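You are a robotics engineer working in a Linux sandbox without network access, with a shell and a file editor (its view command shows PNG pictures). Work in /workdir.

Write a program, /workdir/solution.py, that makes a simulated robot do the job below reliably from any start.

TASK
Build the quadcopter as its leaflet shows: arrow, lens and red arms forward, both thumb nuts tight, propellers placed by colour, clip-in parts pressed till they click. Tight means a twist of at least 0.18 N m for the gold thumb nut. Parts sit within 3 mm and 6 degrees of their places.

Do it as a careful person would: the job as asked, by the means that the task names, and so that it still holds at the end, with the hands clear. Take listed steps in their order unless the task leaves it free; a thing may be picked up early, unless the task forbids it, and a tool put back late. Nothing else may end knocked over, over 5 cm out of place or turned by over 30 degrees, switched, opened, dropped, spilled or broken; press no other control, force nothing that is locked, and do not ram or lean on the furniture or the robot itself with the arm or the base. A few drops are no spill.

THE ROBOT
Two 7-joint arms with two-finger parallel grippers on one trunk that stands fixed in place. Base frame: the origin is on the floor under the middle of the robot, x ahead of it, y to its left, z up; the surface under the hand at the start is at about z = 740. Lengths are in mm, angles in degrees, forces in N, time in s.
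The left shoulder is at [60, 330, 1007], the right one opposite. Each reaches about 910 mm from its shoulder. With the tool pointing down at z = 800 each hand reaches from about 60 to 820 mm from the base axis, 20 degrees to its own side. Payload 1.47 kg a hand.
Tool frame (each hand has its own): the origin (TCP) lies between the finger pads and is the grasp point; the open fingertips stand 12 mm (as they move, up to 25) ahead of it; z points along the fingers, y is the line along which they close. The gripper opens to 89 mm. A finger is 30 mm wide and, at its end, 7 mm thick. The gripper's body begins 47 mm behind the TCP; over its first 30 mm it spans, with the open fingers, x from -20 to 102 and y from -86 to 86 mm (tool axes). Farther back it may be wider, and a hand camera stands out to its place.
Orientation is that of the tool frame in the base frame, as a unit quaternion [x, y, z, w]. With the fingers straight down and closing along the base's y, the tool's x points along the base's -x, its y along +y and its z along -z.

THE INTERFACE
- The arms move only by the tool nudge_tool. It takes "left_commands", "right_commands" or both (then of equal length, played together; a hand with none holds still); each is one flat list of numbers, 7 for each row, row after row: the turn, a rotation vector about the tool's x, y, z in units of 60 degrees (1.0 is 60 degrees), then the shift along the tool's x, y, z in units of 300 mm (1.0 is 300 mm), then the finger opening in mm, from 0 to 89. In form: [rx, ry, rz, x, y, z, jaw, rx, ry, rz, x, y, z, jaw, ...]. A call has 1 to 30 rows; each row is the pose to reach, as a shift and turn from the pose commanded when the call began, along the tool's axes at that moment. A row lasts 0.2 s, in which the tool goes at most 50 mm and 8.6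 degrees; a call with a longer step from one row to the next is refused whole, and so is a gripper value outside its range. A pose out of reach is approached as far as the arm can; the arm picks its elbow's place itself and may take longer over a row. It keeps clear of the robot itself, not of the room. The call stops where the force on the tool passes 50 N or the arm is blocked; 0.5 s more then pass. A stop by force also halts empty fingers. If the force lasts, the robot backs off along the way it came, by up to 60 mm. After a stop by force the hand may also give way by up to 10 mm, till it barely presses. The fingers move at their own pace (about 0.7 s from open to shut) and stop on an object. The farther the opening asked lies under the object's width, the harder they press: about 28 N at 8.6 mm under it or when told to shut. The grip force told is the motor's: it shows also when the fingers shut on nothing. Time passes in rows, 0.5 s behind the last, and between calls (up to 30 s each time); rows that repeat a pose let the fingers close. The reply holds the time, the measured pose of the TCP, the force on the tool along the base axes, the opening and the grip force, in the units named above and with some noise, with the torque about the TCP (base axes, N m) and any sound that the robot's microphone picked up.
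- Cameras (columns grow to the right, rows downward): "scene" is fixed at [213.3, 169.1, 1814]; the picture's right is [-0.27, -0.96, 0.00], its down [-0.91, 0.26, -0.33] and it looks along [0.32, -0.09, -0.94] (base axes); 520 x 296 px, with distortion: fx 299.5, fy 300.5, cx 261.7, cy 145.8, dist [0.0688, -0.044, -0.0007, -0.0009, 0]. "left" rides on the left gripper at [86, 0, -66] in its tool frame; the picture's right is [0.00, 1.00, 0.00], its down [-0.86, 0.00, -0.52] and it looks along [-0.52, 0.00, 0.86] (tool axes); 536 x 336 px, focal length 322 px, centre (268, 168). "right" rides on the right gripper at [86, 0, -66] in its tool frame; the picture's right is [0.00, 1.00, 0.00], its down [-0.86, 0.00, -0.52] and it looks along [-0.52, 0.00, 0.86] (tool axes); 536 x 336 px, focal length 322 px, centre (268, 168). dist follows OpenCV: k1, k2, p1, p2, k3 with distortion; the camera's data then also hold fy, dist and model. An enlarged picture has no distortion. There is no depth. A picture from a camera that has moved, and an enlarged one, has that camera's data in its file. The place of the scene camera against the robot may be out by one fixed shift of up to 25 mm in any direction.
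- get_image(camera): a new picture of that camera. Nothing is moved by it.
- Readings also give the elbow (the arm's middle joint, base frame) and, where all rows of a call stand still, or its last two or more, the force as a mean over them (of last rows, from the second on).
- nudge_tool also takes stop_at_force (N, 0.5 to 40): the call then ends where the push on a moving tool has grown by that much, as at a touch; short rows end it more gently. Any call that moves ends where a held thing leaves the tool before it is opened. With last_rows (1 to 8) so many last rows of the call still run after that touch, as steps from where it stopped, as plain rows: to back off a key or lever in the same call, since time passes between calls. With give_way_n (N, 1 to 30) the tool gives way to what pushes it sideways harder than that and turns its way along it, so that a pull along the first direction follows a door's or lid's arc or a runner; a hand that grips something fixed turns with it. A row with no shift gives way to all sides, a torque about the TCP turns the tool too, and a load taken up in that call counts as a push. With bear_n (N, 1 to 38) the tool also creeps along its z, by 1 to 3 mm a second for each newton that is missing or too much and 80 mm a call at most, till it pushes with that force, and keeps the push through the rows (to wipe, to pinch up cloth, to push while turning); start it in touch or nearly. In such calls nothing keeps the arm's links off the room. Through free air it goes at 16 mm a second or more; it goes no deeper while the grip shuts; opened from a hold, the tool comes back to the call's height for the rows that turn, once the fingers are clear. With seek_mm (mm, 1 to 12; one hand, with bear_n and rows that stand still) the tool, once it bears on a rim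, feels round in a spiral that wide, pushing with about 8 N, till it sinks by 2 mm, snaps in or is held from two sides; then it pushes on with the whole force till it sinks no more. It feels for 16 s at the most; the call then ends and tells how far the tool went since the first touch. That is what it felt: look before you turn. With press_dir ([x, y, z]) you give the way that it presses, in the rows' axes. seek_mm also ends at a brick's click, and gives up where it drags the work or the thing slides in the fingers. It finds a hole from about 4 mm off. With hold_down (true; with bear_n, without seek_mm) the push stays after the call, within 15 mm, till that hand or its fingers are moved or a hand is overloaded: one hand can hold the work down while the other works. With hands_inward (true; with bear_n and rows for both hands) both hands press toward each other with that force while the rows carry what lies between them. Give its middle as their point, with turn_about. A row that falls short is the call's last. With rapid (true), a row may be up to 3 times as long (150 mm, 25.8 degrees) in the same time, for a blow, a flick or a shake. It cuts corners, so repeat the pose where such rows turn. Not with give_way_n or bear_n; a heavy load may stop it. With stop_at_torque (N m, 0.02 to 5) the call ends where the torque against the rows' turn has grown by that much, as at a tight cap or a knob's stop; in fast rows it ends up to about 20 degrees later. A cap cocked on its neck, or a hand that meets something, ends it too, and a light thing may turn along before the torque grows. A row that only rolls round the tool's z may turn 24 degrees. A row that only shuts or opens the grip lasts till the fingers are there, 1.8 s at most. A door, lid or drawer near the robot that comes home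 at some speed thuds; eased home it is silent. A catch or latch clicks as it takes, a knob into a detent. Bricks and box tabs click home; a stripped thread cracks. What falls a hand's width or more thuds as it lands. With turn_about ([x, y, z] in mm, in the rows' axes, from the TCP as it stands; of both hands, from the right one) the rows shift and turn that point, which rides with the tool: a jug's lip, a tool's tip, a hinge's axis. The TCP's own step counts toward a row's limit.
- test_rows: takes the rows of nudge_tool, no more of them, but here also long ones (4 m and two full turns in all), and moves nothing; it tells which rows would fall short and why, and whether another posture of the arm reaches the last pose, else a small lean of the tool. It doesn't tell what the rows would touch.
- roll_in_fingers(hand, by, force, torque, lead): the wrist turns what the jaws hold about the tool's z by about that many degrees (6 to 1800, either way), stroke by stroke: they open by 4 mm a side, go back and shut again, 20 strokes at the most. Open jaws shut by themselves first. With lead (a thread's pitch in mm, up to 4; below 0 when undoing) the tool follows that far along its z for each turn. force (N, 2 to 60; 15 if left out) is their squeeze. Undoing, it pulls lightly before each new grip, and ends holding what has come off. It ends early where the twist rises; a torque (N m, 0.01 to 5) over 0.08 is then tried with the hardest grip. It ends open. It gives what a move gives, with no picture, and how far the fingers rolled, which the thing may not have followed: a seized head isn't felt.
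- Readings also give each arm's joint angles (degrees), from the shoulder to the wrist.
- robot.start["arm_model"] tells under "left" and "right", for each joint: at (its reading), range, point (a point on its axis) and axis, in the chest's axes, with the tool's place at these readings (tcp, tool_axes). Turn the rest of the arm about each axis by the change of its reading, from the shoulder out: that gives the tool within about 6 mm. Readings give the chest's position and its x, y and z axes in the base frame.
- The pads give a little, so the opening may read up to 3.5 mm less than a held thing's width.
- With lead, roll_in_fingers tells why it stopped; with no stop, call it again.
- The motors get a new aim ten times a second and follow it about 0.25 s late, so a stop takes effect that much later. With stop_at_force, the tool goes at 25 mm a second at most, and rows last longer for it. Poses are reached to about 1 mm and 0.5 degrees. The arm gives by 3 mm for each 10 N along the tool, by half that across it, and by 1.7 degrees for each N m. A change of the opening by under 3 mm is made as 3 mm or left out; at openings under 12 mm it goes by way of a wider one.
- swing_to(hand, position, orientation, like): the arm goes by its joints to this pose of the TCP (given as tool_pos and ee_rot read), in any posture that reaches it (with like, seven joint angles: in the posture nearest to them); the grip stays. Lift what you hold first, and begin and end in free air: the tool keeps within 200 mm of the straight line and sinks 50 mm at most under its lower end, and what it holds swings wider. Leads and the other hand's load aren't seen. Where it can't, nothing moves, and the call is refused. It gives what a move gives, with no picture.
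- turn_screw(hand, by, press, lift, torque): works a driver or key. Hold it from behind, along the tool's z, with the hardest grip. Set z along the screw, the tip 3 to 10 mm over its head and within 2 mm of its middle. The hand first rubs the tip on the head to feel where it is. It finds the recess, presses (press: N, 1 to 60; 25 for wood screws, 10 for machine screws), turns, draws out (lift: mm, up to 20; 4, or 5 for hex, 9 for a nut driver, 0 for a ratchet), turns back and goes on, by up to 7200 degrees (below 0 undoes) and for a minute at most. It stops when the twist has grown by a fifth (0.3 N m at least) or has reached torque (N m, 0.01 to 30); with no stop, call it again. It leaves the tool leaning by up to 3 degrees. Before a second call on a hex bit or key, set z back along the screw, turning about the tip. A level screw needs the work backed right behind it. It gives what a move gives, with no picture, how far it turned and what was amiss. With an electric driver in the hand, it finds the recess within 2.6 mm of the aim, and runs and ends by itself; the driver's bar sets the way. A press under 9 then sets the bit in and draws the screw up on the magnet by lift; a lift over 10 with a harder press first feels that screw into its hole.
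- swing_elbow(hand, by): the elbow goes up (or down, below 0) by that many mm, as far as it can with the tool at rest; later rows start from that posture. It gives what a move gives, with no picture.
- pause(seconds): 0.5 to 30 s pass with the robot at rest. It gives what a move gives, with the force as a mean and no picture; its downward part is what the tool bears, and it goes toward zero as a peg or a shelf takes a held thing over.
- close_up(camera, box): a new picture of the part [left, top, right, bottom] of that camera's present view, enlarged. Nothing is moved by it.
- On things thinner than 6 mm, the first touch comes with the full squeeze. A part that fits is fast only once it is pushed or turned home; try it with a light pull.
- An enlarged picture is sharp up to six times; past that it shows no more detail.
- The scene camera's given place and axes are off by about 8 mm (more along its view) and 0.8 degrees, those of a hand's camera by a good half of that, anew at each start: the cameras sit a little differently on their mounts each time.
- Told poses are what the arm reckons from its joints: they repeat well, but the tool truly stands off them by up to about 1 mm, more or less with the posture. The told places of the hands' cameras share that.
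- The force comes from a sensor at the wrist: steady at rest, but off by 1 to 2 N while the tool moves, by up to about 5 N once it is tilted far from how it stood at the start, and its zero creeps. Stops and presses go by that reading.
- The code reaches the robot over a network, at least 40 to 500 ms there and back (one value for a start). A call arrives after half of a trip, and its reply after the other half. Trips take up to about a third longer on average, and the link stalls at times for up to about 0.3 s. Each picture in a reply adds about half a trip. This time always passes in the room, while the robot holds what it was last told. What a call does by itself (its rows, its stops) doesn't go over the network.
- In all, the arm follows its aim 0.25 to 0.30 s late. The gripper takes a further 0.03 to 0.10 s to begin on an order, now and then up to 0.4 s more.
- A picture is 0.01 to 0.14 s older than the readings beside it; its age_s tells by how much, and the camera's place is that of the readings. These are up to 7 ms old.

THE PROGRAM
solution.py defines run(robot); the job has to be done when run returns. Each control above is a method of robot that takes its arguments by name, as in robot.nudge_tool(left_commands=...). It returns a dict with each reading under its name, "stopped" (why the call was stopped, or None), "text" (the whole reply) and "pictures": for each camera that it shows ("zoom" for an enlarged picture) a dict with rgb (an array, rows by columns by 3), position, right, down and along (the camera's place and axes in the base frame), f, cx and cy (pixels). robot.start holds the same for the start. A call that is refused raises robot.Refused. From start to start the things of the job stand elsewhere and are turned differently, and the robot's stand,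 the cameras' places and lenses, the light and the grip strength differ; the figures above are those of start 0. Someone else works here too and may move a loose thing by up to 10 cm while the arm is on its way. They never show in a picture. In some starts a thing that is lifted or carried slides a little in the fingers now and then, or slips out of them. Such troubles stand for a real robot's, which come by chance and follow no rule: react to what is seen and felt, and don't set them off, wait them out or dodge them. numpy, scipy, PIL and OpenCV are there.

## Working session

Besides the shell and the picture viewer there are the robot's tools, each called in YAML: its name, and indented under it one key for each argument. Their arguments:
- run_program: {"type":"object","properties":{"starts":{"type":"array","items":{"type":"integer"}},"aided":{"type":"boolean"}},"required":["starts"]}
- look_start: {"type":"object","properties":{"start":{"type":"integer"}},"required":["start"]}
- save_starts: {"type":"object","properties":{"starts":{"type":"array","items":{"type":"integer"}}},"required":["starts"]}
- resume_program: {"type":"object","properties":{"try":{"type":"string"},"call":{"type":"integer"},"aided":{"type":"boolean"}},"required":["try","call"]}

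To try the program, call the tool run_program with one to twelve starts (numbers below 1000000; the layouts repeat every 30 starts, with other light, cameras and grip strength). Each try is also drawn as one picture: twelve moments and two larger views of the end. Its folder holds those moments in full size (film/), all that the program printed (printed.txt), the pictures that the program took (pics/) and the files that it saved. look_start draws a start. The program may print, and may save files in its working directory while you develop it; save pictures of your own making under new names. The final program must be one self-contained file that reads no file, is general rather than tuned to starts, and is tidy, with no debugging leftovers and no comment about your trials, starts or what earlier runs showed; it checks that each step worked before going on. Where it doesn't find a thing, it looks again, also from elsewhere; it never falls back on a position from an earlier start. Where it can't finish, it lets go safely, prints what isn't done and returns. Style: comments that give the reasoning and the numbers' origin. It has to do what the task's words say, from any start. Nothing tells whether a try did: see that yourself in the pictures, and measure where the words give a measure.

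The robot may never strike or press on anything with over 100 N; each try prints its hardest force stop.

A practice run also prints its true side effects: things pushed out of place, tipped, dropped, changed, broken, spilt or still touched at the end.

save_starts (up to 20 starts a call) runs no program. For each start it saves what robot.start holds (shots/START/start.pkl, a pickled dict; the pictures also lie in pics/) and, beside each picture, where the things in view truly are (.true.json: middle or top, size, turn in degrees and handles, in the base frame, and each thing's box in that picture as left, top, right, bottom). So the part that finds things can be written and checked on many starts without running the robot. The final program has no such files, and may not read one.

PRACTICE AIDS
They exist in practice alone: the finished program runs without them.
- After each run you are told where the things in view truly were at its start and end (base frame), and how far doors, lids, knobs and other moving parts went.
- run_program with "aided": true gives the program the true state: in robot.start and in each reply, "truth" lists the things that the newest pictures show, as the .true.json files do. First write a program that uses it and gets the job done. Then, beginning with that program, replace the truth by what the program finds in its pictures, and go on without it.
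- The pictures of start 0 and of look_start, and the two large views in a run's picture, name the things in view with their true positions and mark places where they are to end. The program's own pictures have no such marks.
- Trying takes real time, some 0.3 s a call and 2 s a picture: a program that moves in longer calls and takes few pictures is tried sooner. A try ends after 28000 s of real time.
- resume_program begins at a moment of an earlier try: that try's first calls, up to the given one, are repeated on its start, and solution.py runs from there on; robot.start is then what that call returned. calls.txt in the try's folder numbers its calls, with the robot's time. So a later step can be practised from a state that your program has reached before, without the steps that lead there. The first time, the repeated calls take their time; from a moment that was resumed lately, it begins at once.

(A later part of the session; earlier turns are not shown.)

```bash
cd /workdir; wc -l src/*.py; cat src/h_job.py
```

```text
   197 src/a_geometry.py
   224 src/b_parts.py
   381 src/c_vision.py
   235 src/d_motion.py
   264 src/e_bench.py
   471 src/f_plans.py
   380 src/g_handling.py
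   476 src/h_job.py
  2628 total


# ---------------------------------------------------------------------------
# The job
# ---------------------------------------------------------------------------
class Step:
    """One part to mount.

    seat: its pose in the hub's frame. entry: how far over the seat it first meets what guides it.
    clips: whether it clicks. lean: how far the tool may lean meanwhile.
    """

    def __init__(self, name, kind, seat, entry, clips, lean=25):
        self.name, self.kind, self.entry, self.clips, self.lean = name, kind, entry, clips, lean
        # Push fits take up to 30 N. The other parts slide on, and a nut takes its thread, at 5 N or so.
        self.push = 35 if clips else 9
        self.bases = ARMS if kind in PROPELLERS else [PLATE] if kind is BATTERY else [HUB]  # what it goes on
        # Heights are known to within 2 mm, so a part that gets this low is surely in its guide.
        self.rim = max(entry - 3, 4)
        self.hover = max(entry + 14, 45 - seat[2, 3])  # how far over the seat it is aimed: clear of its guide and the pins
        turns = kind.folds or 24
        self.seats = [seat @ turn(Z, 360 * k / turns) for k in range(turns)]


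CORNERS = {"front right": 45, "front left": 135, "rear left": 225, "rear right": 315}
# In the leaflet's order. The propellers lie across their arms, where the fingers have most room.
STEPS = (
    [Step("flight controller", CONTROLLER, shift(z=12), 5.3, True)]
    + [Step(corner + " arm", RED_ARM if "front" in corner else WHITE_ARM, turn(Z, angle) @ shift(100), 17, False)
       for corner, angle in CORNERS.items()]
    + [Step("top plate", PLATE, shift(z=34), 14.5, False)]
    + [Step(end + " thumb nut", NUT, shift(0, y, 37), 11.5, False) for end, y in (("front", 56), ("rear", -56))]
    + [Step("battery", BATTERY, shift(z=37), 11, True), Step("GPS mast", MAST, shift(0, -87, 12), 21, True, 70),
       Step("nose camera", CAMERA, shift(0, 90, 12), 9.5, True)]
    + [Step(corner + " propeller", kind, turn(Z, CORNERS[corner]) @ shift(150, 0, 52.4) @ turn(Z, 90), 9.6, True)
       for corner, kind in (("front right", ORANGE), ("rear left", ORANGE), ("front left", GREEN), ("rear right", GREEN))])

THREAD, LEAD = 4.8, 0.8  # a nut takes its thread this far over its seat, and goes down this much a turn
# N m. The task asks for 0.18, and the wrist's reading is good to about 0.02.
TIGHT, TIGHT_ENOUGH = 0.28, 0.21
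TRIES = 12
# Where a part is tried when it stands on the rim of its seat, in mm toward the camera and
# sideways. A seat catches a part from about 1.2 mm off, and depth is what a picture tells worst.
GROPES = [(0, 0), (1.5, 0), (-1.5, 0), (0, 1.5), (0, -1.5), (3, 0), (-3, 0), (1.5, 1.5), (-1.5, -1.5), (1.5, -1.5), (-1.5, 1.5)]
# Spots over which six pictures, each about 720 by 450 mm, cover the bench; and others between them.
FIRST_LOOKS = [(420, 350), (740, 380), (720, 40), (480, -20), (420, -350), (740, -380)]
SECOND_LOOKS = [(x, y) for y, xs in ((450, (380, 600, 800)), (170, (760, 560, 340)),
                                     (-170, (340, 560, 760)), (-480, (800, 600, 380))) for x in xs]


class Builder(Worker):
    # -- getting ready --

    def get_to_know(self):
        """Surveys the bench and calibrates both cameras on the hub plate."""
        bench, self.bench.things = self.bench, []
        by_hand = self.overview(FIRST_LOOKS)
        for hand, pictures in by_hand.items():
            hand.grey = bench_grey(pictures)
            for picture in pictures:
                picture.balance(hand.grey)
        pictures = sum(by_hand.values(), [])
        bench.find_leaflets(pictures)
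        bench.take_stock(pictures, [HUB], together=False)
        if not bench.all_of(HUB):
            bench.take_stock(sum(self.overview(SECOND_LOOKS, 330).values(), []), [HUB], together=False)
        if not bench.all_of(HUB):
            raise Trouble("the hub plate is nowhere to be seen")
        levels = []
        for hand in (self.rig.right, self.rig.left):
            views = self.views(hand, bench.hub, [(330, -110, 22), (210, -50, 30), (230, 10, 12), (420, 60, 15), (220, 120, 30)])
            hand.correction, T, count = calibrate(views, HUB, bench.hub.T)
            if count < 3:
                raise Trouble("the hub plate didn't show clearly enough")
            bench.move_hub(T)
            levels.append(T[2, 3])
            for picture in by_hand[hand]:
                picture.camera = picture.told @ hand.correction
        bench.level = np.mean(levels)
        bench.find_leaflets(pictures)
        bench.take_stock(pictures, BOARDS + PARTS)
        if bench.missing():
            bench.take_stock(sum(self.overview(SECOND_LOOKS, 330).values(), []), BOARDS + PARTS)
        bench.find_foreign(pictures)
        self.ready = True

    def look_again(self):
        """A new survey. What is missing then is sought on top of other things, and from nearer and other places."""
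        bench = self.bench
        pictures = sum(self.overview(FIRST_LOOKS).values(), [])
        bench.refresh(pictures)
        # A poor fit may be a chance likeness; it is believed only when no more pictures are to be had.
        bench.take_stock(pictures, PARTS, 0.6)
        if bench.missing():
            near = self.views(self.nearest_hand(bench.hub.middle), bench.hub, [(330, 0, 0), (300, -60, 25), (300, 60, 25)], 130)
            bench.fit_core(near, 3)
            self.look_on_seat(near)
            bench.take_stock(near + pictures, PARTS, 0.6, perched=True)
        if bench.missing():
            pictures = sum(self.overview(SECOND_LOOKS, 330).values(), [])
            bench.refresh(pictures)
            bench.take_stock(pictures, PARTS, 0.6)
            bench.take_stock(near + pictures, PARTS, perched=True)
        if bench.missing():
            bench.duds = []

    def look_on_seat(self, pictures):
        """A part that slipped on its way down may have dropped right into its guide."""
        bench = self.bench
        for step in self.undone()[:1]:
            thing = Thing(step.kind, bench.hub.T @ step.seats[0])
            thing.step, thing.home, thing.seat = step, step.seats[0], step.seats[0]
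            if step.kind in bench.missing() and not bench.mounted(step) and self.over_seat(thing, pictures, 0.6)[0]:
                bench.things.append(thing)

    def clear(self, site):
        """Moves the loose parts out of the way of a quadcopter built there."""
        self.bench.kept_free = [(step.kind.shape, site @ step.seats[0]) for step in STEPS] + [(HUB.shape, site)]
        for thing in self.planner.in_the_way(site):
            self.move_aside(thing)

    def move_aside(self, thing):
        """Lays a loose part on a free spot, or else gets it into the open; tells whether either could be done."""
        pictures = self.locate(thing, self.nearest_hand(thing.middle))
        pick = self.planner.any_pick(thing)
        if pick:
            self.take(pick, pictures)
            self.lay_aside(pick.hand)
        return bool(pick) or self.work_loose(thing)

    def settle_hub(self):
        """Draws the hub plate to where both hands reach all of the finished quadcopter."""
        planner, hub = self.planner, self.bench.hub
        site = planner.site()
        if site is None:
            return
        self.clear(site)
        for pick in itertools.islice(planner.picks(hub, self.rig.hands), 40):
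            goals = sorted((site, site @ turn(Z, 180)), key=lambda T: abs(pick.hand.roll(T @ pick.grasp.T)))
            goals = [T for T in goals if planner.can_set(pick.hand, T @ pick.grasp.T, pick.grasp.pinch.width, hub)]
            if goals:
                self.take(pick, [])
                self.put_down(pick.hand, goals[0])
                return self.find_hub(self.views(pick.hand, hub, [(260, 0, 18)]), 4)
        raise Trouble("the hub plate can't be taken")

    # -- one part --

    def fetch(self, step):
        """Ends with a part in a hand, held so that it can go to its seat; returns that hand."""
        bench, planner, kind = self.bench, self.planner, step.kind
        for _ in range(5):
            if not bench.loose(kind):
                raise Trouble(f"no {kind.name} is in sight")
            plans = {thing: planner.direct(thing, step, self.rig.hands) for thing in bench.loose(kind)}
            # Of two alike, one that lies on the quadcopter goes first, then one that has been dealt with already.
            thing = min(plans, key=lambda one: (not bench.perched(one), not one.seen, plans[one].cost if plans[one] else 50))
            pictures = self.locate(thing, plans[thing].hand if plans[thing] else self.nearest_hand(thing.middle))
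            direct = planner.direct(thing, step, self.rig.hands)
            relay = None if direct and direct.cost < 5 else planner.relay(thing, kind.rests[:1])
            if relay and direct and (thing.laid or relay.cost > direct.cost - 1):
                relay = None
            pick = relay or direct or planner.handover(thing, step)
            rest = np.argmax(kind.rests @ thing.T[2, :3])
            if pick is None:
                # It may at least be brought to a better rest, or to a better place.
                pick = relay = rest > 1 and planner.relay(thing, kind.rests[:rest]) or planner.any_pick(thing)
            if pick is None:
                if not self.work_loose(thing) and not any(self.move_aside(other) for other in bench.neighbours(thing)):
                    raise Trouble(f"the fingers can't get at the {kind.name}")
                continue
            self.take(pick, pictures)
            hand = pick.hand if pick in (relay, direct) else self.hand_over(pick.hand, step)
            # Which way an arrow or a label faces is sure only once it has been seen from above.
            sure = rest == 0 or kind not in (CONTROLLER, BATTERY)
            if sure and pick is not relay and self.seat_of(hand, step) is not None:
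                return hand
            self.lay_aside(hand, step)
            thing.laid = True
        raise Trouble(f"no good hold was found on the {kind.name}")

    def seat_of(self, hand, step):
        """The seat to which the held part can go as it is held, or None."""
        tool, pinch = inv(hand.load.T), hand.load.pinch
        if not pinch.firm or lean_of(tool) > step.lean + 12:
            return None
        # Should the fingertips land on the seat's rim just before the part is home, a fingertip does the rest.
        return self.planner.seat_for(hand, shift(z=2.5) @ tool, pinch.width, step, spare=-1.5)

    def aim(self, hand, step, seat):
        """Looks at the held part and its seat in one picture, so that the camera's errors cancel."""
        bench, load = self.bench, hand.load
        over = bench.hub.T @ seat @ inv(load.T)
        # Right over its motor, a propeller and the fingers would hide the shaft.
        aside = min((28, -28), key=lambda mm: abs(hand.arm.span(over @ shift(y=mm)) - 480)) * (step.kind in PROPELLERS)
        hover = pose(over[:3, 1] * aside + Z * step.hover) @ over
        if gap(hand.tool, hover)[0] < 60:
            hand.follow([shift(z=max(0, hover[2, 3] - hand.tool[2, 3])) @ hand.tool, hover], mm=15)
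        else:
            self.travel(hand, hover)
        picture = hand.picture()
        if not self.check_load(hand, picture) or self.seat_of(hand, step) is None:
            raise Trouble(f"the {step.kind.name} has shifted in the fingers")
        picture.hands.append((step.kind.shape, picture.tool @ load.T))
        hand.tool = picture.tool
        base = self.find_base(step, picture)
        return base.T @ inv(base.home) @ seat

    def find_base(self, step, picture):
        """Measures the part on which a step's seat is."""
        bench = self.bench
        bases = [thing for thing in bench.built() if thing.kind in step.bases]
        base = min(bases, key=lambda thing: gap(thing.seat, step.seats[0])[0])
        found = bench.fit_core([picture], 2) and base.kind not in ARMS
        # The top plate hides nearly all of the hub; then the arms show that this hasn't moved.
        witnesses = [base] + [thing for thing in bench.built() if thing.kind in ARMS and step.kind is PLATE]
        if not any(bench.fit_mounted(thing, [picture]) for thing in witnesses) and not found:
            raise Trouble("the quadcopter isn't where it was")
        return base

    def push(self, hand, home, force, rim=np.inf):
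        """Lowers the tool from free air and presses, till a click, that force or 5 mm under the height home.

        More than rim over home it presses lightly only. Returns how far over home it got.
        """
        zero, clicks, guarded = hand.force, self.rig.clicks, False
        for _ in range(40):
            load, height = hand.force - zero, hand.tool[2, 3] - home
            if self.rig.clicks > clicks or height < -4.5 or load[2] > (min(force, 11) if height > rim else force):
                break
            # After a touch the hand gives way till it barely presses, so a plain step has to follow.
            guarded = not guarded and load[2] < 1.2 and height > 1
            if guarded:
                hand.follow([shift(z=-height - 3) @ hand.tool], mm=3, stop_at_force=3)
            else:
                # The arm gives 0.15 mm to a newton from the side; most of that is given up at each step.
                hand.nudge([shift(*0.1 * load[:2], -1.5) @ hand.tool] * 2)
        # The spring is taken out of the arm, all but 4 N, or it would plunge when the fingers open.
        hand.nudge([shift(*0.1 * load[:2], 0.28 * max(0, load[2] - 4)) @ hand.tool] * 2)
        return height

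    def insert(self, hand, step):
        """Takes the held part to its seat and presses it on."""
        load, clicks = hand.load, self.rig.clicks
        seat = self.seat_of(hand, step)
        for ahead, aside in GROPES:
            place = self.aim(hand, step, seat)
            goal = place @ inv(load.T)
            goal = pose(carry(turn(Z, yaw_of(goal)), (ahead, aside, 0))) @ goal
            hand.follow([shift(z=step.entry + 12) @ goal, shift(z=step.entry + 5) @ goal], mm=8, stop_at_force=5)
            if gap(hand.tool, shift(z=step.entry + 5) @ goal)[0] > 3:
                raise Trouble(f"something is in the way of the {step.name}")
            height = self.push(hand, goal[2, 3], step.push, step.rim)
            self.mind_load(hand)
            if height < step.rim or self.rig.clicks > clicks:
                break
        else:
            raise Trouble(f"the {step.name} didn't go onto its seat")
        thing = load.thing
        thing.T, thing.step, thing.home, thing.seat = place, step, seat, inv(self.bench.hub.T) @ place
        self.bench.things.append(thing)
        self.let_go(hand, load.pinch.width)
        thing.fast = self.rig.clicks > clicks if step.clips else abs(height) < 2.5 and step.kind is not NUT
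        self.rise(hand)
        return thing

    def over_seat(self, thing, pictures, least=0.4):
        """Whether that share of a part's outline shows over its seat; and the pose that fits best."""
        # A nut waits on its thread, and a part that hasn't clicked may stand anywhere in its guide.
        heights = [THREAD] if thing.kind is NUT and not thing.rolled else np.arange(0, 1 if thing.fast else thing.step.rim, 3.0)
        for picture in pictures:
            picture.blockers = self.bench.hiders(thing)
        fit = max((fit_pose(thing.kind.shape, shift(z=up) @ thing.T, pictures, stiffness(2, 1.5, thing.anchor), (3, 2, 1, 0.7))
                   for up in heights), key=lambda fit: fit.merit)
        off = inv(thing.T) @ fit.T
        miss = carry(off, thing.anchor) - thing.anchor
        near = norm(miss[:2]) < 2.5 and miss[2] < heights[-1] + 3.5 and angle_between(off[:3, 2], Z) < 6
        return near and fit.share > least, fit.T

    def verify(self, thing):
        """Makes sure by sight that a part stands over its seat."""
        hand = min(self.rig.hands, key=lambda hand: hand.parked)
        # A glance from where the hand is will do if the part was felt to go on; else it takes two views.
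        if (thing.fast or thing.kind is NUT) and not hand.parked:
            pictures = [self.picture_of(hand, None)]
            if self.bench.fit_core(pictures, 2) and self.over_seat(thing, pictures)[0]:
                return
        pictures = self.views(hand, thing, [(230, -45, 25), (230, 45, 35)], 90)
        self.find_hub(pictures)
        seated, T = self.over_seat(thing, pictures)
        if not seated:
            thing.T = T
            self.unseat(thing)

    def unseat(self, thing):
        """A part that isn't on its seat counts as loose again, and will be picked up anew."""
        name, thing.step, thing.seat, thing.fast = thing.step.name, None, None, False
        raise Trouble(f"the {name} isn't on its seat")

    def press_on(self, thing, force):
        """Presses on a mounted part with shut fingers; returns how far over its seat it stands."""
        plan = self.planner.fingertip(thing)
        if plan is None:
            raise Trouble(f"no fingertip gets at the {thing.step.name}")
        (hand, T), was = plan, thing.T
        hand.jaw = 0.0
        self.travel(hand, shift(z=45) @ T)
        base = self.find_base(thing.step, self.picture_of(hand, None))
        T = base.T @ inv(base.home) @ thing.home @ inv(was) @ T
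        self.slide(hand, shift(z=35) @ T)
        height = self.push(hand, T[2, 3], force, thing.step.rim + 2)
        self.rise(hand)
        return height

    def tighten(self, nut):
        """One hand holds the hub, or it would turn along; the other runs the nut down."""
        turner, over, pick = self.planner.on_nut(nut)
        turner.jaw = NUT.shape.high[0] * 2 + 12
        self.travel(turner, shift(z=35) @ over)
        self.grip(pick, [], alone=False)
        left = max(0, THREAD - nut.rolled / 360 * LEAD)
        picture = self.picture_of(turner, carry(nut.T, NUT.shape.points), nut)
        fit = fit_pose(NUT.shape, shift(z=left) @ nut.T, [picture], stiffness(0.5, (1.5, 1.5, 0.3)), (3, 2, 1, 0.7))
        if fit.share < 0.35:
            raise Trouble("the thumb nut isn't on its stud")
        over = shift(*(fit.T - nut.T)[:2, 3]) @ over
        self.slide(turner, shift(z=left) @ over, slow=True)
        twists = []
        for _ in range(6):
            # The fingers follow the nut down, but no farther than its seat.
            lead = LEAD * np.clip((turner.tool[2, 3] - over[2, 3]) / 2, 0.05, 1)
            reply = self.rig.call("roll_in_fingers", hand=turner.name, by=1800, force=15, torque=TIGHT, lead=float(lead))
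            nut.rolled += abs(reply.get("fingers rolled", 0))
            # Weak fingers slip short of the twist asked for; the reply then tells how much they gave.
            told = re.search(r"about ([\d.]+) N m", reply["stopped"] or "")
            if reply["stopped"]:
                twists.append(TIGHT if "torque asked" in reply["stopped"] else float(told[1]) if told else 0.0)
                if twists[-1] in (0, TIGHT) or len(twists) > 2:
                    break
        self.let_go(turner, 28)
        self.let_go(pick.hand, pick.grasp.pinch.width)
        self.rise(turner)
        self.park(pick.hand)
        if max(twists, default=0) < TIGHT_ENOUGH:
            raise Trouble("the thumb nut didn't come tight")
        # A twist that rises after far too few turns may be a jam.
        if nut.rolled < 0.6 * 360 * THREAD / LEAD and self.press_on(nut, 4) > 2.5:
            raise Trouble("the thumb nut is stuck over its seat")
        nut.fast = True

    def mount(self, step):
        thing = self.bench.mounted(step)
        if thing is None:
            self.clear(self.bench.hub.T)
            thing = self.insert(self.fetch(step), step)
        if not (step.clips and thing.fast):
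            self.verify(thing)
        if step.kind is NUT:
            self.tighten(thing)
        elif not thing.fast:
            clicks = self.rig.clicks
            height = self.press_on(thing, step.push)
            thing.fast = self.rig.clicks > clicks if step.clips else abs(height) < 2.5
            if not thing.fast:
                self.unseat(thing)

    def inspect(self):
        """Every clip that was heard to take has to hold still."""
        clipped = [thing for thing in self.bench.built() if thing.step and thing.step.clips]
        for thing in reversed(clipped):
            if self.rig.clicks < len(clipped) and thing.kind is not CONTROLLER:
                self.verify(thing)
                self.press_on(thing, thing.step.push)

    def askew(self, arm, pictures):
        """How many mm a mounted arm's motor stands to the left of its place; 0 if it doesn't show."""
        return carry(inv(arm.home) @ arm.seat, MOTOR)[1] if self.bench.fit_mounted(arm, pictures) else 0.0

    def turn_back(self, arm):
        """Turns a mounted arm to the middle of its play. The plate may clamp it, so the hub is held."""
        pick, hold = self.planner.on_beam(arm)
        if hold is None:
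            return
        hand = pick.hand
        hand.jaw = pick.grasp.opening(pick.spare)
        self.travel(hand, arm.T @ pick.T @ shift(z=-APPROACH))
        self.grip(hold, [], alone=False)
        self.grip(pick, [], alone=False)
        # The pads and both of the robot's arms give, so the arm is measured anew after each turn.
        for _ in range(4):
            pictures = [self.picture_of(hand, None)]
            aside = self.askew(arm, pictures) if self.bench.fit_core(pictures, 2, least=40) else 0.0
            if not 0.8 < abs(aside) < 8:
                break
            angle = np.degrees(aside / (ROOT[0] - MOTOR[0]))
            hand.follow([turned_about(hand.tool, carry(arm.T, ROOT), turn(Z, angle))], mm=1.5, stop_at_force=12)
        self.empty_hands()
        self.park(self.rig.other(hand))

    def straighten(self, mm):
        """The arms have play on their pins, and the nuts work them askew. Each gets two tries to come within mm."""
        bench = self.bench
        arms = 2 * [thing for thing in bench.built() if thing.kind in ARMS]
        while arms:
            pictures = self.views(self.nearest_hand(bench.hub.middle), bench.hub, [(340, -90, 10), (340, 90, 10)], 110)
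            self.find_hub(pictures)
            aside = {arm: abs(self.askew(arm, pictures)) for arm in dict.fromkeys(arms)}
            worst = max(aside, key=aside.get)
            if aside[worst] < mm:
                return
            arms.remove(worst)
            self.turn_back(worst)

    # -- when something goes wrong --

    def empty_hands(self):
        for hand in self.rig.hands:
            load = hand.load
            if load and load.thing in self.bench.things:
                self.let_go(hand, load.pinch.width)
        for hand in self.rig.hands:
            self.rise(hand)
        for hand in self.rig.hands:
            if hand.load:
                self.lay_aside(hand)

    def persist(self, action, *arguments, tries=TRIES):
        """Tries an action again and again, each time with empty hands and after a fresh look."""
        for self.attempt in range(tries):
            try:
                if self.attempt:
                    self.empty_hands()
                    if self.ready:
                        self.look_again()
                action(*arguments)
                return True
            except Exception as trouble:  # also a refused call, or a fit that has nothing to go by
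                print(f"Trouble: {trouble}.")
        return False

    def undone(self):
        return [step for step in STEPS if not getattr(self.bench.mounted(step), "fast", False)]

    def prepare(self):
        return self.persist(self.get_to_know) and self.persist(self.settle_hub)

    def assemble(self):
        """Takes the steps in their order, and gives up at one that can't be done."""
        # The last check may find a part gone from its seat; there is a second round for that.
        for first in (True, False):
            for step in self.undone():
                if not self.persist(self.mount, step):
                    return
                # The hub's ends are still free to be held now. Of the 3 mm that a propeller may be off,
                # 1 mm is kept for the error of the measurement.
                if step.name == "rear thumb nut":
                    self.persist(self.straighten, 2, tries=4)
            if first:
                self.persist(self.straighten, 2.8, tries=2)
            if not self.persist(self.inspect):
                return

    def stand_back(self):
        self.ready = False  # no more surveys
        self.empty_hands()
        for hand in self.rig.hands:
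            self.park(hand)


def run(robot):
    builder = Builder(robot)
    if builder.prepare():
        builder.assemble()
    builder.persist(builder.stand_back)
    undone = ", ".join(step.name for step in builder.undone())
    print(f"Not done: {undone}." if undone else "The quadcopter is built.")
```

```bash
cd /workdir; cat tools/dbg.py; cat tools/xr.py; ls runs/036_start224 | head -50; cat tools/lg.sh
```

```text
# ---- development wrapper: logs and pictures ----
import pickle,re,time,sys,os,traceback
np.set_printoptions(precision=1,suppress=True,linewidth=170)
LOGF=open('log.txt','w'); DEP=[0]; NOW=[0.0,0]; PN=[0]
def log(*a): print('%4.0f'%NOW[0],' '*DEP[0]+' '.join(map(str,a)),file=LOGF,flush=True)
def extra(r):
    return ' | '.join(l[:230] for l in r['text'].split('\n') if not re.match(r'(time|left_|right_|chest|truth|stops so far|(left|right) joints allow)',l) and l.strip() and 'picture' not in l)
def show(T): return '%s y%.0f t%.0f'%(T[:3,3],heading(T[:3,0]),angle_between(T[:3,2],Z))
def rel(A,B):
    v=twist(inv(A)@B); return 'd%s r%s'%(v[3:],np.degrees(v[:3]))
SN={id(k.shape):k.name for k in PARTS+BOARDS}
def brief(v):
    if isinstance(v,Hand): return v.name
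    if isinstance(v,Thing): return '%s@%s'%(v.kind.name,show(v.T))
    if isinstance(v,(Step,Kind)): return v.name
    if isinstance(v,Pick): return 'Pick(%s w%.0f mid%s lean%.0f inpart%.0f roll%.0f spare%d cost%.1f)'%(v.hand.name,v.grasp.pinch.width,v.grasp.pinch.middle,lean_of(v.thing.T@v.T),lean_of(v.grasp.T),v.hand.roll(v.thing.T@v.T),v.spare,v.cost)+' skew%.0f'%gap(v.T,v.grasp.T)[1]*int(gap(v.T,v.grasp.T)[1]>1)
    if isinstance(v,np.ndarray) and v.shape==(4,4): return show(v)
    if isinstance(v,Fit): return 'Fit(%.2f)'%v.share
    if isinstance(v,tuple): return '('+', '.join(map(brief,v))+')'
    if isinstance(v,list): return '[%d]'%len(v)
    if isinstance(v,(bool,int,float,str,np.bool_)) or v is None: return str(v)
    return ''
TRUTH=[]
TN={'hub plate':'hub','top plate':'top plate','red arm':'red motor','white arm':'white motor','orange propeller':'orange','green propeller':'green','battery':'battery','thumb nut':'nut','nose camera':'camera','GPS mast':'mast','flight controller':'controller','quad':'hub'}
def vs_truth(name,T):
    if name not in TN or not TRUTH: return ''
    m=carry(T,KN['hub plate' if name=='quad' else name].shape.middle); c=[t for t in TRUTH if TN[name] in t['name']]
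    if not c: return 'T?'
    t=min(c,key=lambda t:norm(m-t['centre'])); d=m-t['centre']
    return 'ERR[%d %d %d|%d|%d]'%(*np.round(d),round((heading(T[:3,0])-t['yaw']+45)%90-45),round(angle_between(T[:3,2],Z)-t['tilt']))
Rig.time=0.0; PUSH=[]
_push=Builder.push
def push(self,hand,home,*a):
    PUSH[:]=[(hand,home,hand.force,[])]; c=self.rig.clicks
    try: return _push(self,hand,home,*a)
    finally: log('PUSH',*PUSH[0][3],'CLICK'*(self.rig.clicks-c)); PUSH.clear()
Builder.push=push
_askew=Builder.askew
def askew(self,arm,pictures):
    r=_askew(self,arm,pictures); log('ASKEW',arm.step.name,'%.1f'%r); return r
Builder.askew=askew
_add=Bench.add
def add(self,kind,fit): _add(self,kind,fit); self.things[-1].fit=fit
Bench.add=add
_call=Rig.call
def call(self,control,**k):
    NOW[1]+=1
    try: r=_call(self,control,**k)
    except Exception as e:
        log('#%d'%NOW[1],control,'REFUSED',str(e)[:200]); raise
    self.time=r.get('time',self.time)
    if PUSH and control=='nudge_tool': h,home,zero,tr=PUSH[0]; tr.append('%.1f:%.0f'%(h.tool[2,3]-home,(h.force-zero)[2]))
    NOW[0]=self.time; x=extra(r).replace('the force on the tool changed by as much as was asked; the commanded pose now lies on the row\'s line, as far along as the tool got','touch')
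    if x and not x.endswith('touch') and control not in('close_up','get_image'):
        h=self.left if 'left_commands' in k or k.get('hand')=='left' else self.right
        log('#%d'%NOW[1],control,x,'F',h.force,'open',h.opening)
    if 'pictures' in r and r['pictures']: self.lastpic=list(r['pictures'].values())[0]; TRUTH[:]=r.get('truth') or []
    return r
Rig.call=call
PICS=[]
_picture=Hand.picture
def picture(self,*a,**k):
    p=_picture(self,*a,**k); PN[0]+=1; p.n=PN[0]; p.drawn=[]
    pickle.dump(dict(data={k:v for k,v in self.rig.lastpic.items() if k!='rgb'},jpg=cv2.imencode('.png',p.raw)[1],correction=self.correction,grey=self.grey,opening=self.opening,hand=self.name),open('p%03d.pkl'%p.n,'wb'))
    if TRUTH: pickle.dump(TRUTH,open('t%03d.pkl'%p.n,'wb'))
    return p
Hand.picture=picture
FITS=open('fits.pkl','wb'); QUIET=[0]
_fit=fit_pose
def pack(bodies): return [(SN.get(id(s)) or s.solids,T) for s,T in bodies]
def fit_pose(shape,T,pictures,prior,reaches=(4,2,1)):
    f=_fit(shape,T,pictures,prior,reaches)
    if not QUIET[0] and not (sys._getframe(1).f_code.co_name=='check_load' and reaches[0]==4):
        log('fit',SN.get(id(shape),'quad'),[p.n for p in pictures],'%.2f/%.0f'%(f.share,f.matched),rel(T,f.T),vs_truth(SN.get(id(shape),'quad'),f.T))
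        pickle.dump(dict(kind=SN.get(id(shape),'quad'),solids=None if id(shape) in SN else shape.solids,T=T,out=f.T,prior=prior,reaches=reaches,pics=[(p.n,p.camera,pack(p.hands),pack(p.blockers)) for p in pictures]),FITS); FITS.flush()
    return f
def quiet(fn,say=None):
    def w(*a,**k):
        QUIET[0]+=1
        try: r=fn(*a,**k)
        finally: QUIET[0]-=1
        if say and not QUIET[0]: say(a,r)
        return r
    return w
recognise=quiet(recognise,lambda a,r:log('recognise',a[0].name,r and ('%.2f/%.0f'%(r.share,r.matched),show(r.T))))
calibrate=quiet(calibrate,lambda a,r:log('calibrate',[p.n for p in a[0]],rel(np.eye(4),r[0]),show(r[1]),r[2:]))
Bench.take_stock=quiet(Bench.take_stock,lambda a,r:log('stock',[p.n for p in a[1]],'; '.join('%s %s%s'%(t.kind.name,t.middle.round(),'%.2f'%t.fit.share if hasattr(t,'fit') else '') for t in a[0].things if t.step is None and t.kind in a[2]),'MISSING',[k.name for k in a[2] if len(a[0].all_of(k))<k.count]))
def traced(cls,name,result=False,inner=False):
    fn=getattr(cls,name)
    def w(self,*a,**k):
        if QUIET[0]: return fn(self,*a,**k)
        t0=time.process_time(); s=name+'('+', '.join(filter(None,map(brief,a)))+')'
        if not result: log(s,'#%d'%NOW[1])
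        DEP[0]+=1; QUIET[0]+=inner
        try: r=fn(self,*a,**k)
        except Exception as e:
            if not hasattr(e,'logged'): e.logged=1; log('TROUBLE',e,'in',name, '' if isinstance(e,Trouble) else traceback.format_exc())
            raise
        finally: DEP[0]-=1; QUIET[0]-=inner
        if result: log(name if len(s)>60 else s,'->',brief(r),'%.1fs'%(time.process_time()-t0) if time.process_time()-t0>1 else '')
        return r
    setattr(cls,name,w)
for n in ('locate','take','put_down','hand_over','insert','settle_hub','look_again','tighten','press_on','empty_hands','mount','get_to_know','straighten','grip','turn_back'):
    if hasattr(Builder,n): traced(Builder,n)
for n in ('relay','handover','site','meeting','on_nut','on_beam','shove','any_pick','drag','tow','from_under'): traced(Planner,n,True,True)
def snapshot(b,name):
    rig=b.rig
    st=dict(start={k:v for k,v in rig.robot.start.items() if k not in('pictures','text','truth')},calls=NOW[1],clicks=rig.clicks,
        hands={h.name:(h.correction,h.grey,h.parked) for h in rig.hands},level=b.bench.level,edge=b.bench.edge,foreign=b.bench.foreign,leaflets=[s.solids for s,_ in b.bench.leaflets],
        things=[(t.kind.name,{k:(STEPS.index(v) if k=='step' and v else v) for k,v in t.__dict__.items() if k not in('kind','fit')}) for t in b.bench.things],kept=pack(b.bench.kept_free))
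    st['start']['pictures']={k:dict(v,rgb=v['rgb'][:,:,:0]) for k,v in rig.robot.start['pictures'].items()}
    pickle.dump(st,open(name+'.pkl','wb'))
KN={k.name:k for k in PARTS+BOARDS}
class Fake:
    def __init__(s,robot,start): s.r=robot; s.start=start
    def __getattr__(s,n): return getattr(s.r,n)
def restore(robot,f):
    st=pickle.load(open(f,'rb')); b=Builder(Fake(robot,st['start'])); NOW[1]=st['calls']; b.rig.clicks=st.get('clicks',0); b.ready=True
    if robot is not None: b.rig.call('pause',seconds=.5)
    for h in b.rig.hands: h.correction,h.grey,h.parked=st['hands'][h.name]; h.jaw=h.opening
    b.bench.level=st['level']; b.bench.leaflets=[(Shape(s),np.eye(4)) for s in st['leaflets']]
    b.bench.edge=st.get('edge',200); b.bench.foreign=st.get('foreign',np.zeros((1,2)))
    b.bench.kept_free=[(KN[n].shape,T) for n,T in st['kept']]
    for n,d in st['things']:
        t=Thing(KN[n],None); t.__dict__.update(d); t.step=None if t.step is None else STEPS[t.step]; t.seat=np.eye(4) if n=='hub plate' else t.seat; t.home=d.get('home',t.seat); b.bench.things.append(t)
    return b
_mount=Builder.mount
def mount(self,step):
    snapshot(self,'s%02d_%d'%(STEPS.index(step),NOW[1])); return _mount(self,step)
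Builder.mount=mount
_settle=Builder.settle_hub
def settle(self):
    snapshot(self,'s_hub_%d'%NOW[1]); return _settle(self)
Builder.settle_hub=settle
_again=Builder.look_again
def again(self):
    snapshot(self,'s_look_%d'%NOW[1]); return _again(self)
Builder.look_again=again
def print(*a,**k):
    if k.get('file'): return __builtins__['print'](*a,**k) if isinstance(__builtins__,dict) else __builtins__.print(*a,**k)
    sys.stdout.write('%.0f '%NOW[0]+' '.join(map(str,a))+'\n')
def run(robot):
    b=restore(robot,'/workdir/runs/032_start211/s_look_360.pkl')
    b.means=b.means[2:]+b.means[:2]
    def act():
        b.clear(b.bench.hub.T); hand=b.fetch(STEPS[7]); print('fetched')
    b.persist(act,tries=3)
calls.txt
film
film.png
fits.pkl
log.txt
p001.pkl
p002.pkl
p003.pkl
p004.pkl
p005.pkl
p006.pkl
p007.pkl
p008.pkl
p009.pkl
p010.pkl
p011.pkl
p012.pkl
p013.pkl
p014.pkl
p015.pkl
p016.pkl
p017.pkl
p018.pkl
p019.pkl
p020.pkl
p021.pkl
p022.pkl
p023.pkl
p024.pkl
p025.pkl
p026.pkl
p027.pkl
p028.pkl
p029.pkl
p030.pkl
p031.pkl
p032.pkl
p033.pkl
p034.pkl
p035.pkl
p036.pkl
p037.pkl
p038.pkl
p039.pkl
p040.pkl
p041.pkl
p042.pkl
p043.pkl
p044.pkl
p045.pkl
#!/bin/bash
# lg.sh RUN_START from to [width]: log lines between two robot times
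d=$(ls -d /workdir/runs/${1/_/_start}); awk -v a=$2 -v b=$3 '$1+0>=a && $1+0<=b' $d/log.txt | sed 's/  */ /g; s/\[ /[/g; s/ \]/]/g' | cut -c1-${4:-200}
```

```bash
cd /workdir; grep -n "straighten\|turn_back" runs/036_start224/log.txt | cut -c1-120; ls runs/036_start224/s*; grep -n "def on_beam" -A32 src/f_plans.py; grep -n "def steadying" -A28 src/f_plans.py; grep -n "def grip" -A45 src/g_handling.py; grep -n "def fit_mounted" -B1 -A25 src/e_bench.py; grep -n "def fit_core" -A25 src/e_bench.py
```

```text
198: 988 straighten(2) #374
208: 996  turn_back(red arm@[488.1 105.1 741.3] y58 t0) #378
236:1054  turn_back(red arm@[484.9 104.8 741.2] y59 t0) #411
262:1107  turn_back(white arm@[520.9 -27.  741.1] y-27 t0) #443
277:1155  turn_back(white arm@[519.  -27.  741.1] y-27 t0) #469
411:1535 straighten(2.8) #699
421:1544  turn_back(white arm@[517.9 -28.5 740.4] y-27 t0) #703
440:1590  turn_back(white arm@[517.6 -28.2 740.6] y-27 t0) #728
runs/036_start224/s00_95.pkl
runs/036_start224/s01_124.pkl
runs/036_start224/s02_150.pkl
runs/036_start224/s03_175.pkl
runs/036_start224/s04_201.pkl
runs/036_start224/s05_227.pkl
runs/036_start224/s06_284.pkl
runs/036_start224/s07_329.pkl
runs/036_start224/s08_494.pkl
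runs/036_start224/s09_525.pkl
runs/036_start224/s10_556.pkl
runs/036_start224/s11_586.pkl
runs/036_start224/s12_615.pkl
runs/036_start224/s13_641.pkl
runs/036_start224/s14_670.pkl
runs/036_start224/s_hub_60.pkl
runs/036_start224/solution.py
425:    def on_beam(self, arm):
426-        """A pick on a mounted arm's beam and the other hand's hold on the hub; either may be None."""
427-        grasps, local, _ = grasps_of(arm.kind)
428-        beam = np.array([grasp.pinch.width == 18 for grasp in grasps]) & (lean_of(local) < 25)
429-        # Best is a grasp far from the root, with the camera facing the hub.
430-        pick = next(self.picks(arm, self.by_side(arm)[:1], np.where(beam, -local[:, 0, 3] / 20 - local[:, 0, 0], np.inf)), None)
431-        return pick, pick and self.steadying(arm, pick.hand, whole_hand(40), arm.T @ pick.T)
432-
433-    def fingertip(self, thing):
434-        """A hand and its pose for pressing on the middle of a mounted part with shut fingers, or None."""
435-        top = carry(thing.T, thing.anchor + Z * PRESS_LEVEL.get(thing.kind, thing.kind.shape.high[2]))
436-        for hand in sorted(self.rig.hands, key=lambda hand: hand.parked):
437-            for roll in (0, 30, -30, 60, -60, 90, -90):
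438-                T = tool_at(top + Z * tip_reach(0), heading(top - hand.shoulder) + roll)
439-                if self.bench.room(whole_hand(0), T, thing, enough=2) > 1 and self.reaches(hand, T, whole_hand(0)):
440-                    return hand, T
441-        return None
442-
443-    def in_the_way(self, site):
444-        """The loose parts that lie where the quadcopter or the fingers beside it will be."""
445-        spine = cKDTree(carry(site, SPINE)[:, :2])
446-        return [thing for kind in PARTS for thing in self.bench.loose(kind)
447-                if spine.query(carry(thing.T, kind.shape.probes)[:, :2])[0].min() < 38]
448-
449-    def site(self):
450-        """Where to build: a pose of the hub at which both hands reach all four motors; None if it may stay."""
451-        bench, hub = self.bench, self.bench.hub
452-        motors = SPINE[norm(SPINE) > 149]
453-        trees = [(thing, cKDTree(carry(thing.T, thing.kind.shape.probes)[:, :2])) for thing in bench.things if thing is not hub]
454-        places = [pose((*hub.T[:2, 3], bench.level)) @ turn(Z, heading(hub.T[:3, 0]))]
455-        places += [shift(x, y, bench.level) @ turn(Z, yaw)
456-                   for x in range(340, 561, 20) for y in range(-120, 121, 20) for yaw in (0, -15, 15)]
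457-        points = np.array([carry(T, SPINE)[:, :2] for T in places])
393:    def steadying(self, thing, worker, shape, at):
394-        """A pick on the hub's end that is far from a built part, clear of the hand that works there; or None."""
395-        holder, hub, options = self.rig.other(worker), self.bench.hub, []
396-        # The mast and the propellers stand beside the gripper's body, whose shape is known less well than the fingers'.
397-        spare = 6 if any(other.kind is MAST for other in self.bench.built()) else 1.5
398-        for grasp in grasps_of(HUB)[0]:
399-            T = hub.T @ grasp.T
400-            if grasp.pinch.middle[1] * thing.seat[1, 3] < 0 and lean_of(T) < 62:
401-                apart = norm(wrist_of(T) - wrist_of(at))
402-                cost = grasp.cost + lean_of(T) / 30 - min(apart, 260) / 50 + abs(holder.roll(T)) / 180
403-                options.append((cost, len(options), grasp))
404-        for cost, _, grasp in sorted(options):
405-            T = hub.T @ grasp.T
406-            if (grasp.fits and room(whole_hand(grasp.opening(6)), T, [(shape, at)], 12) > 10
407-                    and all(self.can_set(holder, T @ shift(z=-back), grasp.opening(2), hub, spare=spare) for back in (0, 25))):
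408-                return Pick(holder, hub, grasp, grasp.T, 6, cost)
409-        return None
410-
411-    def by_side(self, thing):
412-        """Both hands; first the one on whose side of the hub a built part is."""
413-        return sorted(self.rig.hands, key=lambda hand: -hand.side * (thing.middle - self.bench.hub.middle)[1])
414-
415-    def on_nut(self, nut):
416-        """A hand, its pose over a nut, and the other hand's hold on the hub."""
417-        for hand in self.by_side(nut):
418-            # Half-way through its range, the wrist can roll either way.
419-            over = tool_at(carry(nut.T, (0, 0, NUT_GRIP)), heading(nut.middle - hand.shoulder))
420-            hold = self.reaches(hand, over, whole_hand(40)) and self.steadying(nut, hand, SWEPT, over)
421-            if hold:
230:    def grip(self, pick, pictures, alone=True):
231-        """Makes a planned grasp, after a last look from just before it."""
232-        hand, thing, grasp, shape = pick.hand, pick.thing, pick.grasp, pick.thing.kind.shape
233-        hand.jaw = grasp.opening(pick.spare)
234-        try:
235-            self.travel(hand, thing.T @ pick.T @ shift(z=-APPROACH), alone)
236-        except Trouble:
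237-            self.planner.failed.append((hand, thing.T @ pick.T))
238-            raise
239-        picture = self.picture_of(hand, carry(thing.T, shape.points), thing)
240-        fit = fit_pose(shape, thing.T, [picture], stiffness(2, 1.5) if pictures else stiffness(0.5, 1), (3, 2, 1, 0.7))
241-        if fit.share > 0.33 and pictures:
242-            fit = fit_pose(shape, fit.T, pictures + [picture], stiffness(3, 3), (4, 2, 1, 0.7))
243-        if fit.share < 0.33:
244-            raise Trouble(f"the {thing.kind.name} no longer lies as it did")
245-        thing.T = fit.T
246-        if thing.kind is HUB:
247-            self.bench.move_hub(fit.T)
248-        goal = thing.T @ pick.T
249-        hand.follow([goal @ shift(z=-APPROACH + 8), goal], mm=10, stop_at_force=5)
250-        if gap(hand.tool, goal)[0] > 2.5 or not self.close_on(hand, thing, grasp):
251-            self.planner.failed.append((hand, goal))
252-            self.let_go(hand, hand.opening if hand.jaw == 0 else grasp.pinch.width)
253-            raise Trouble(f"the fingers didn't close on the {thing.kind.name} as they should")
254-
255-    def take(self, pick, pictures):
256-        hand, thing = pick.hand, pick.thing
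257-        self.grip(pick, pictures)
258-        perched, way = self.bench.perched(thing), self.planner.from_under(thing, hand)
259-        if way is not None:
260-            hand.follow([pose(way + Z) @ hand.tool], mm=4, stop_at_force=8)
261-            thing.T = hand.tool @ hand.load.T
262-        down = hand.tool
263-        self.bench.things.remove(thing)
264-        # Straight up at first, off any peg.
265-        lifted = shift(z=22) @ down
266-        if hand.arm.posture(lifted) is not None:
267-            hand.follow([lifted], mm=8, stop_at_force=30)
268-            self.mind_load(hand)
269-        if perched and self.bench.fit_core([self.picture_of(hand, None)], 3) is False:
270-            hand.follow([down], mm=8, stop_at_force=5)
271-            self.bench.things.append(thing)
272-            self.let_go(hand, hand.opening)
273-            raise Trouble(f"the quadcopter comes up with the {thing.kind.name}")
274-        self.rise(hand)
275-        if not self.check_load(hand):
213-
214:    def fit_mounted(self, thing, pictures):
215-        """Measures one built part by itself: the top plate has 0.5 mm of play, and an arm 3 degrees."""
216-        for picture in pictures:
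217-            picture.blockers = self.hiders(thing)
218-        turns, mm = (2, 1.5) if thing.kind in ARMS else (0.6, 0.7)
219-        prior = stiffness((0.3, 0.3, turns), (mm, mm, 0.3), thing.anchor)
220-        fit = fit_pose(thing.kind.shape, thing.T, pictures, prior, (4 * mm, 2 * mm, 1, 0.7))
221-        if fit.share > 0.35 and thing.kind is HUB:
222-            self.move_hub(fit.T)
223-        elif fit.share > 0.35:
224-            thing.T, thing.seat = fit.T, inv(self.hub.T) @ fit.T
225-        return fit.share > 0.35
226-
227-    def refresh(self, pictures):
228-        """Forgets the loose things that no longer lie as they did, and finds the hub if that has moved."""
229-        def showing(thing):
230-            near = sorted(pictures, key=lambda picture: norm(picture.project(thing.middle)[0] - picture.centre))
231-            return [picture for picture in near[:3] if picture.shows(picture.project(thing.middle)[0], 5)]
232-
233-        views = self.all_of(HUB) and showing(self.hub)
234-        if views and not self.fit_core(views, 3):
235-            views[0].blockers, kind = [], self.core()[0]
236-            fit = recognise(kind, views[:1], self.hub.middle, 130, self.level, [Z])
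237-            if fit and fit.share > 0.35:
238-                self.move_hub(fit.T)
239-                self.fit_core(showing(self.hub), 3)
199:    def fit_core(self, pictures, mm, least=100):
200-        """Finds the hub by all that is fixed on it. It stands flat on the bench: only its place and heading are open.
201-
202-        Tells whether least mm of its outline were found; None if too little of it is in view to say.
203-        """
204-        kind, things = self.core()
205-        for picture in pictures:
206-            picture.blockers = self.hiders(*things)
207-        T = pose((*self.hub.T[:2, 3], self.level)) @ turn(Z, heading(self.hub.T[:3, 0]))
208-        fit = fit_pose(kind.shape, T, pictures, stiffness((0.25, 0.25, mm), (mm, mm, 0.8)), (2 * mm, mm, 1, 0.7))
209-        if fit.share > 0.35 and fit.matched > least:
210-            self.move_hub(fit.T)
211-            return True
212-        return False if fit.expected > least / 0.35 else None
213-
214-    def fit_mounted(self, thing, pictures):
215-        """Measures one built part by itself: the top plate has 0.5 mm of play, and an arm 3 degrees."""
216-        for picture in pictures:
217-            picture.blockers = self.hiders(thing)
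218-        turns, mm = (2, 1.5) if thing.kind in ARMS else (0.6, 0.7)
219-        prior = stiffness((0.3, 0.3, turns), (mm, mm, 0.3), thing.anchor)
220-        fit = fit_pose(thing.kind.shape, thing.T, pictures, prior, (4 * mm, 2 * mm, 1, 0.7))
221-        if fit.share > 0.35 and thing.kind is HUB:
222-            self.move_hub(fit.T)
223-        elif fit.share > 0.35:
224-            thing.T, thing.seat = fit.T, inv(self.hub.T) @ fit.T
```

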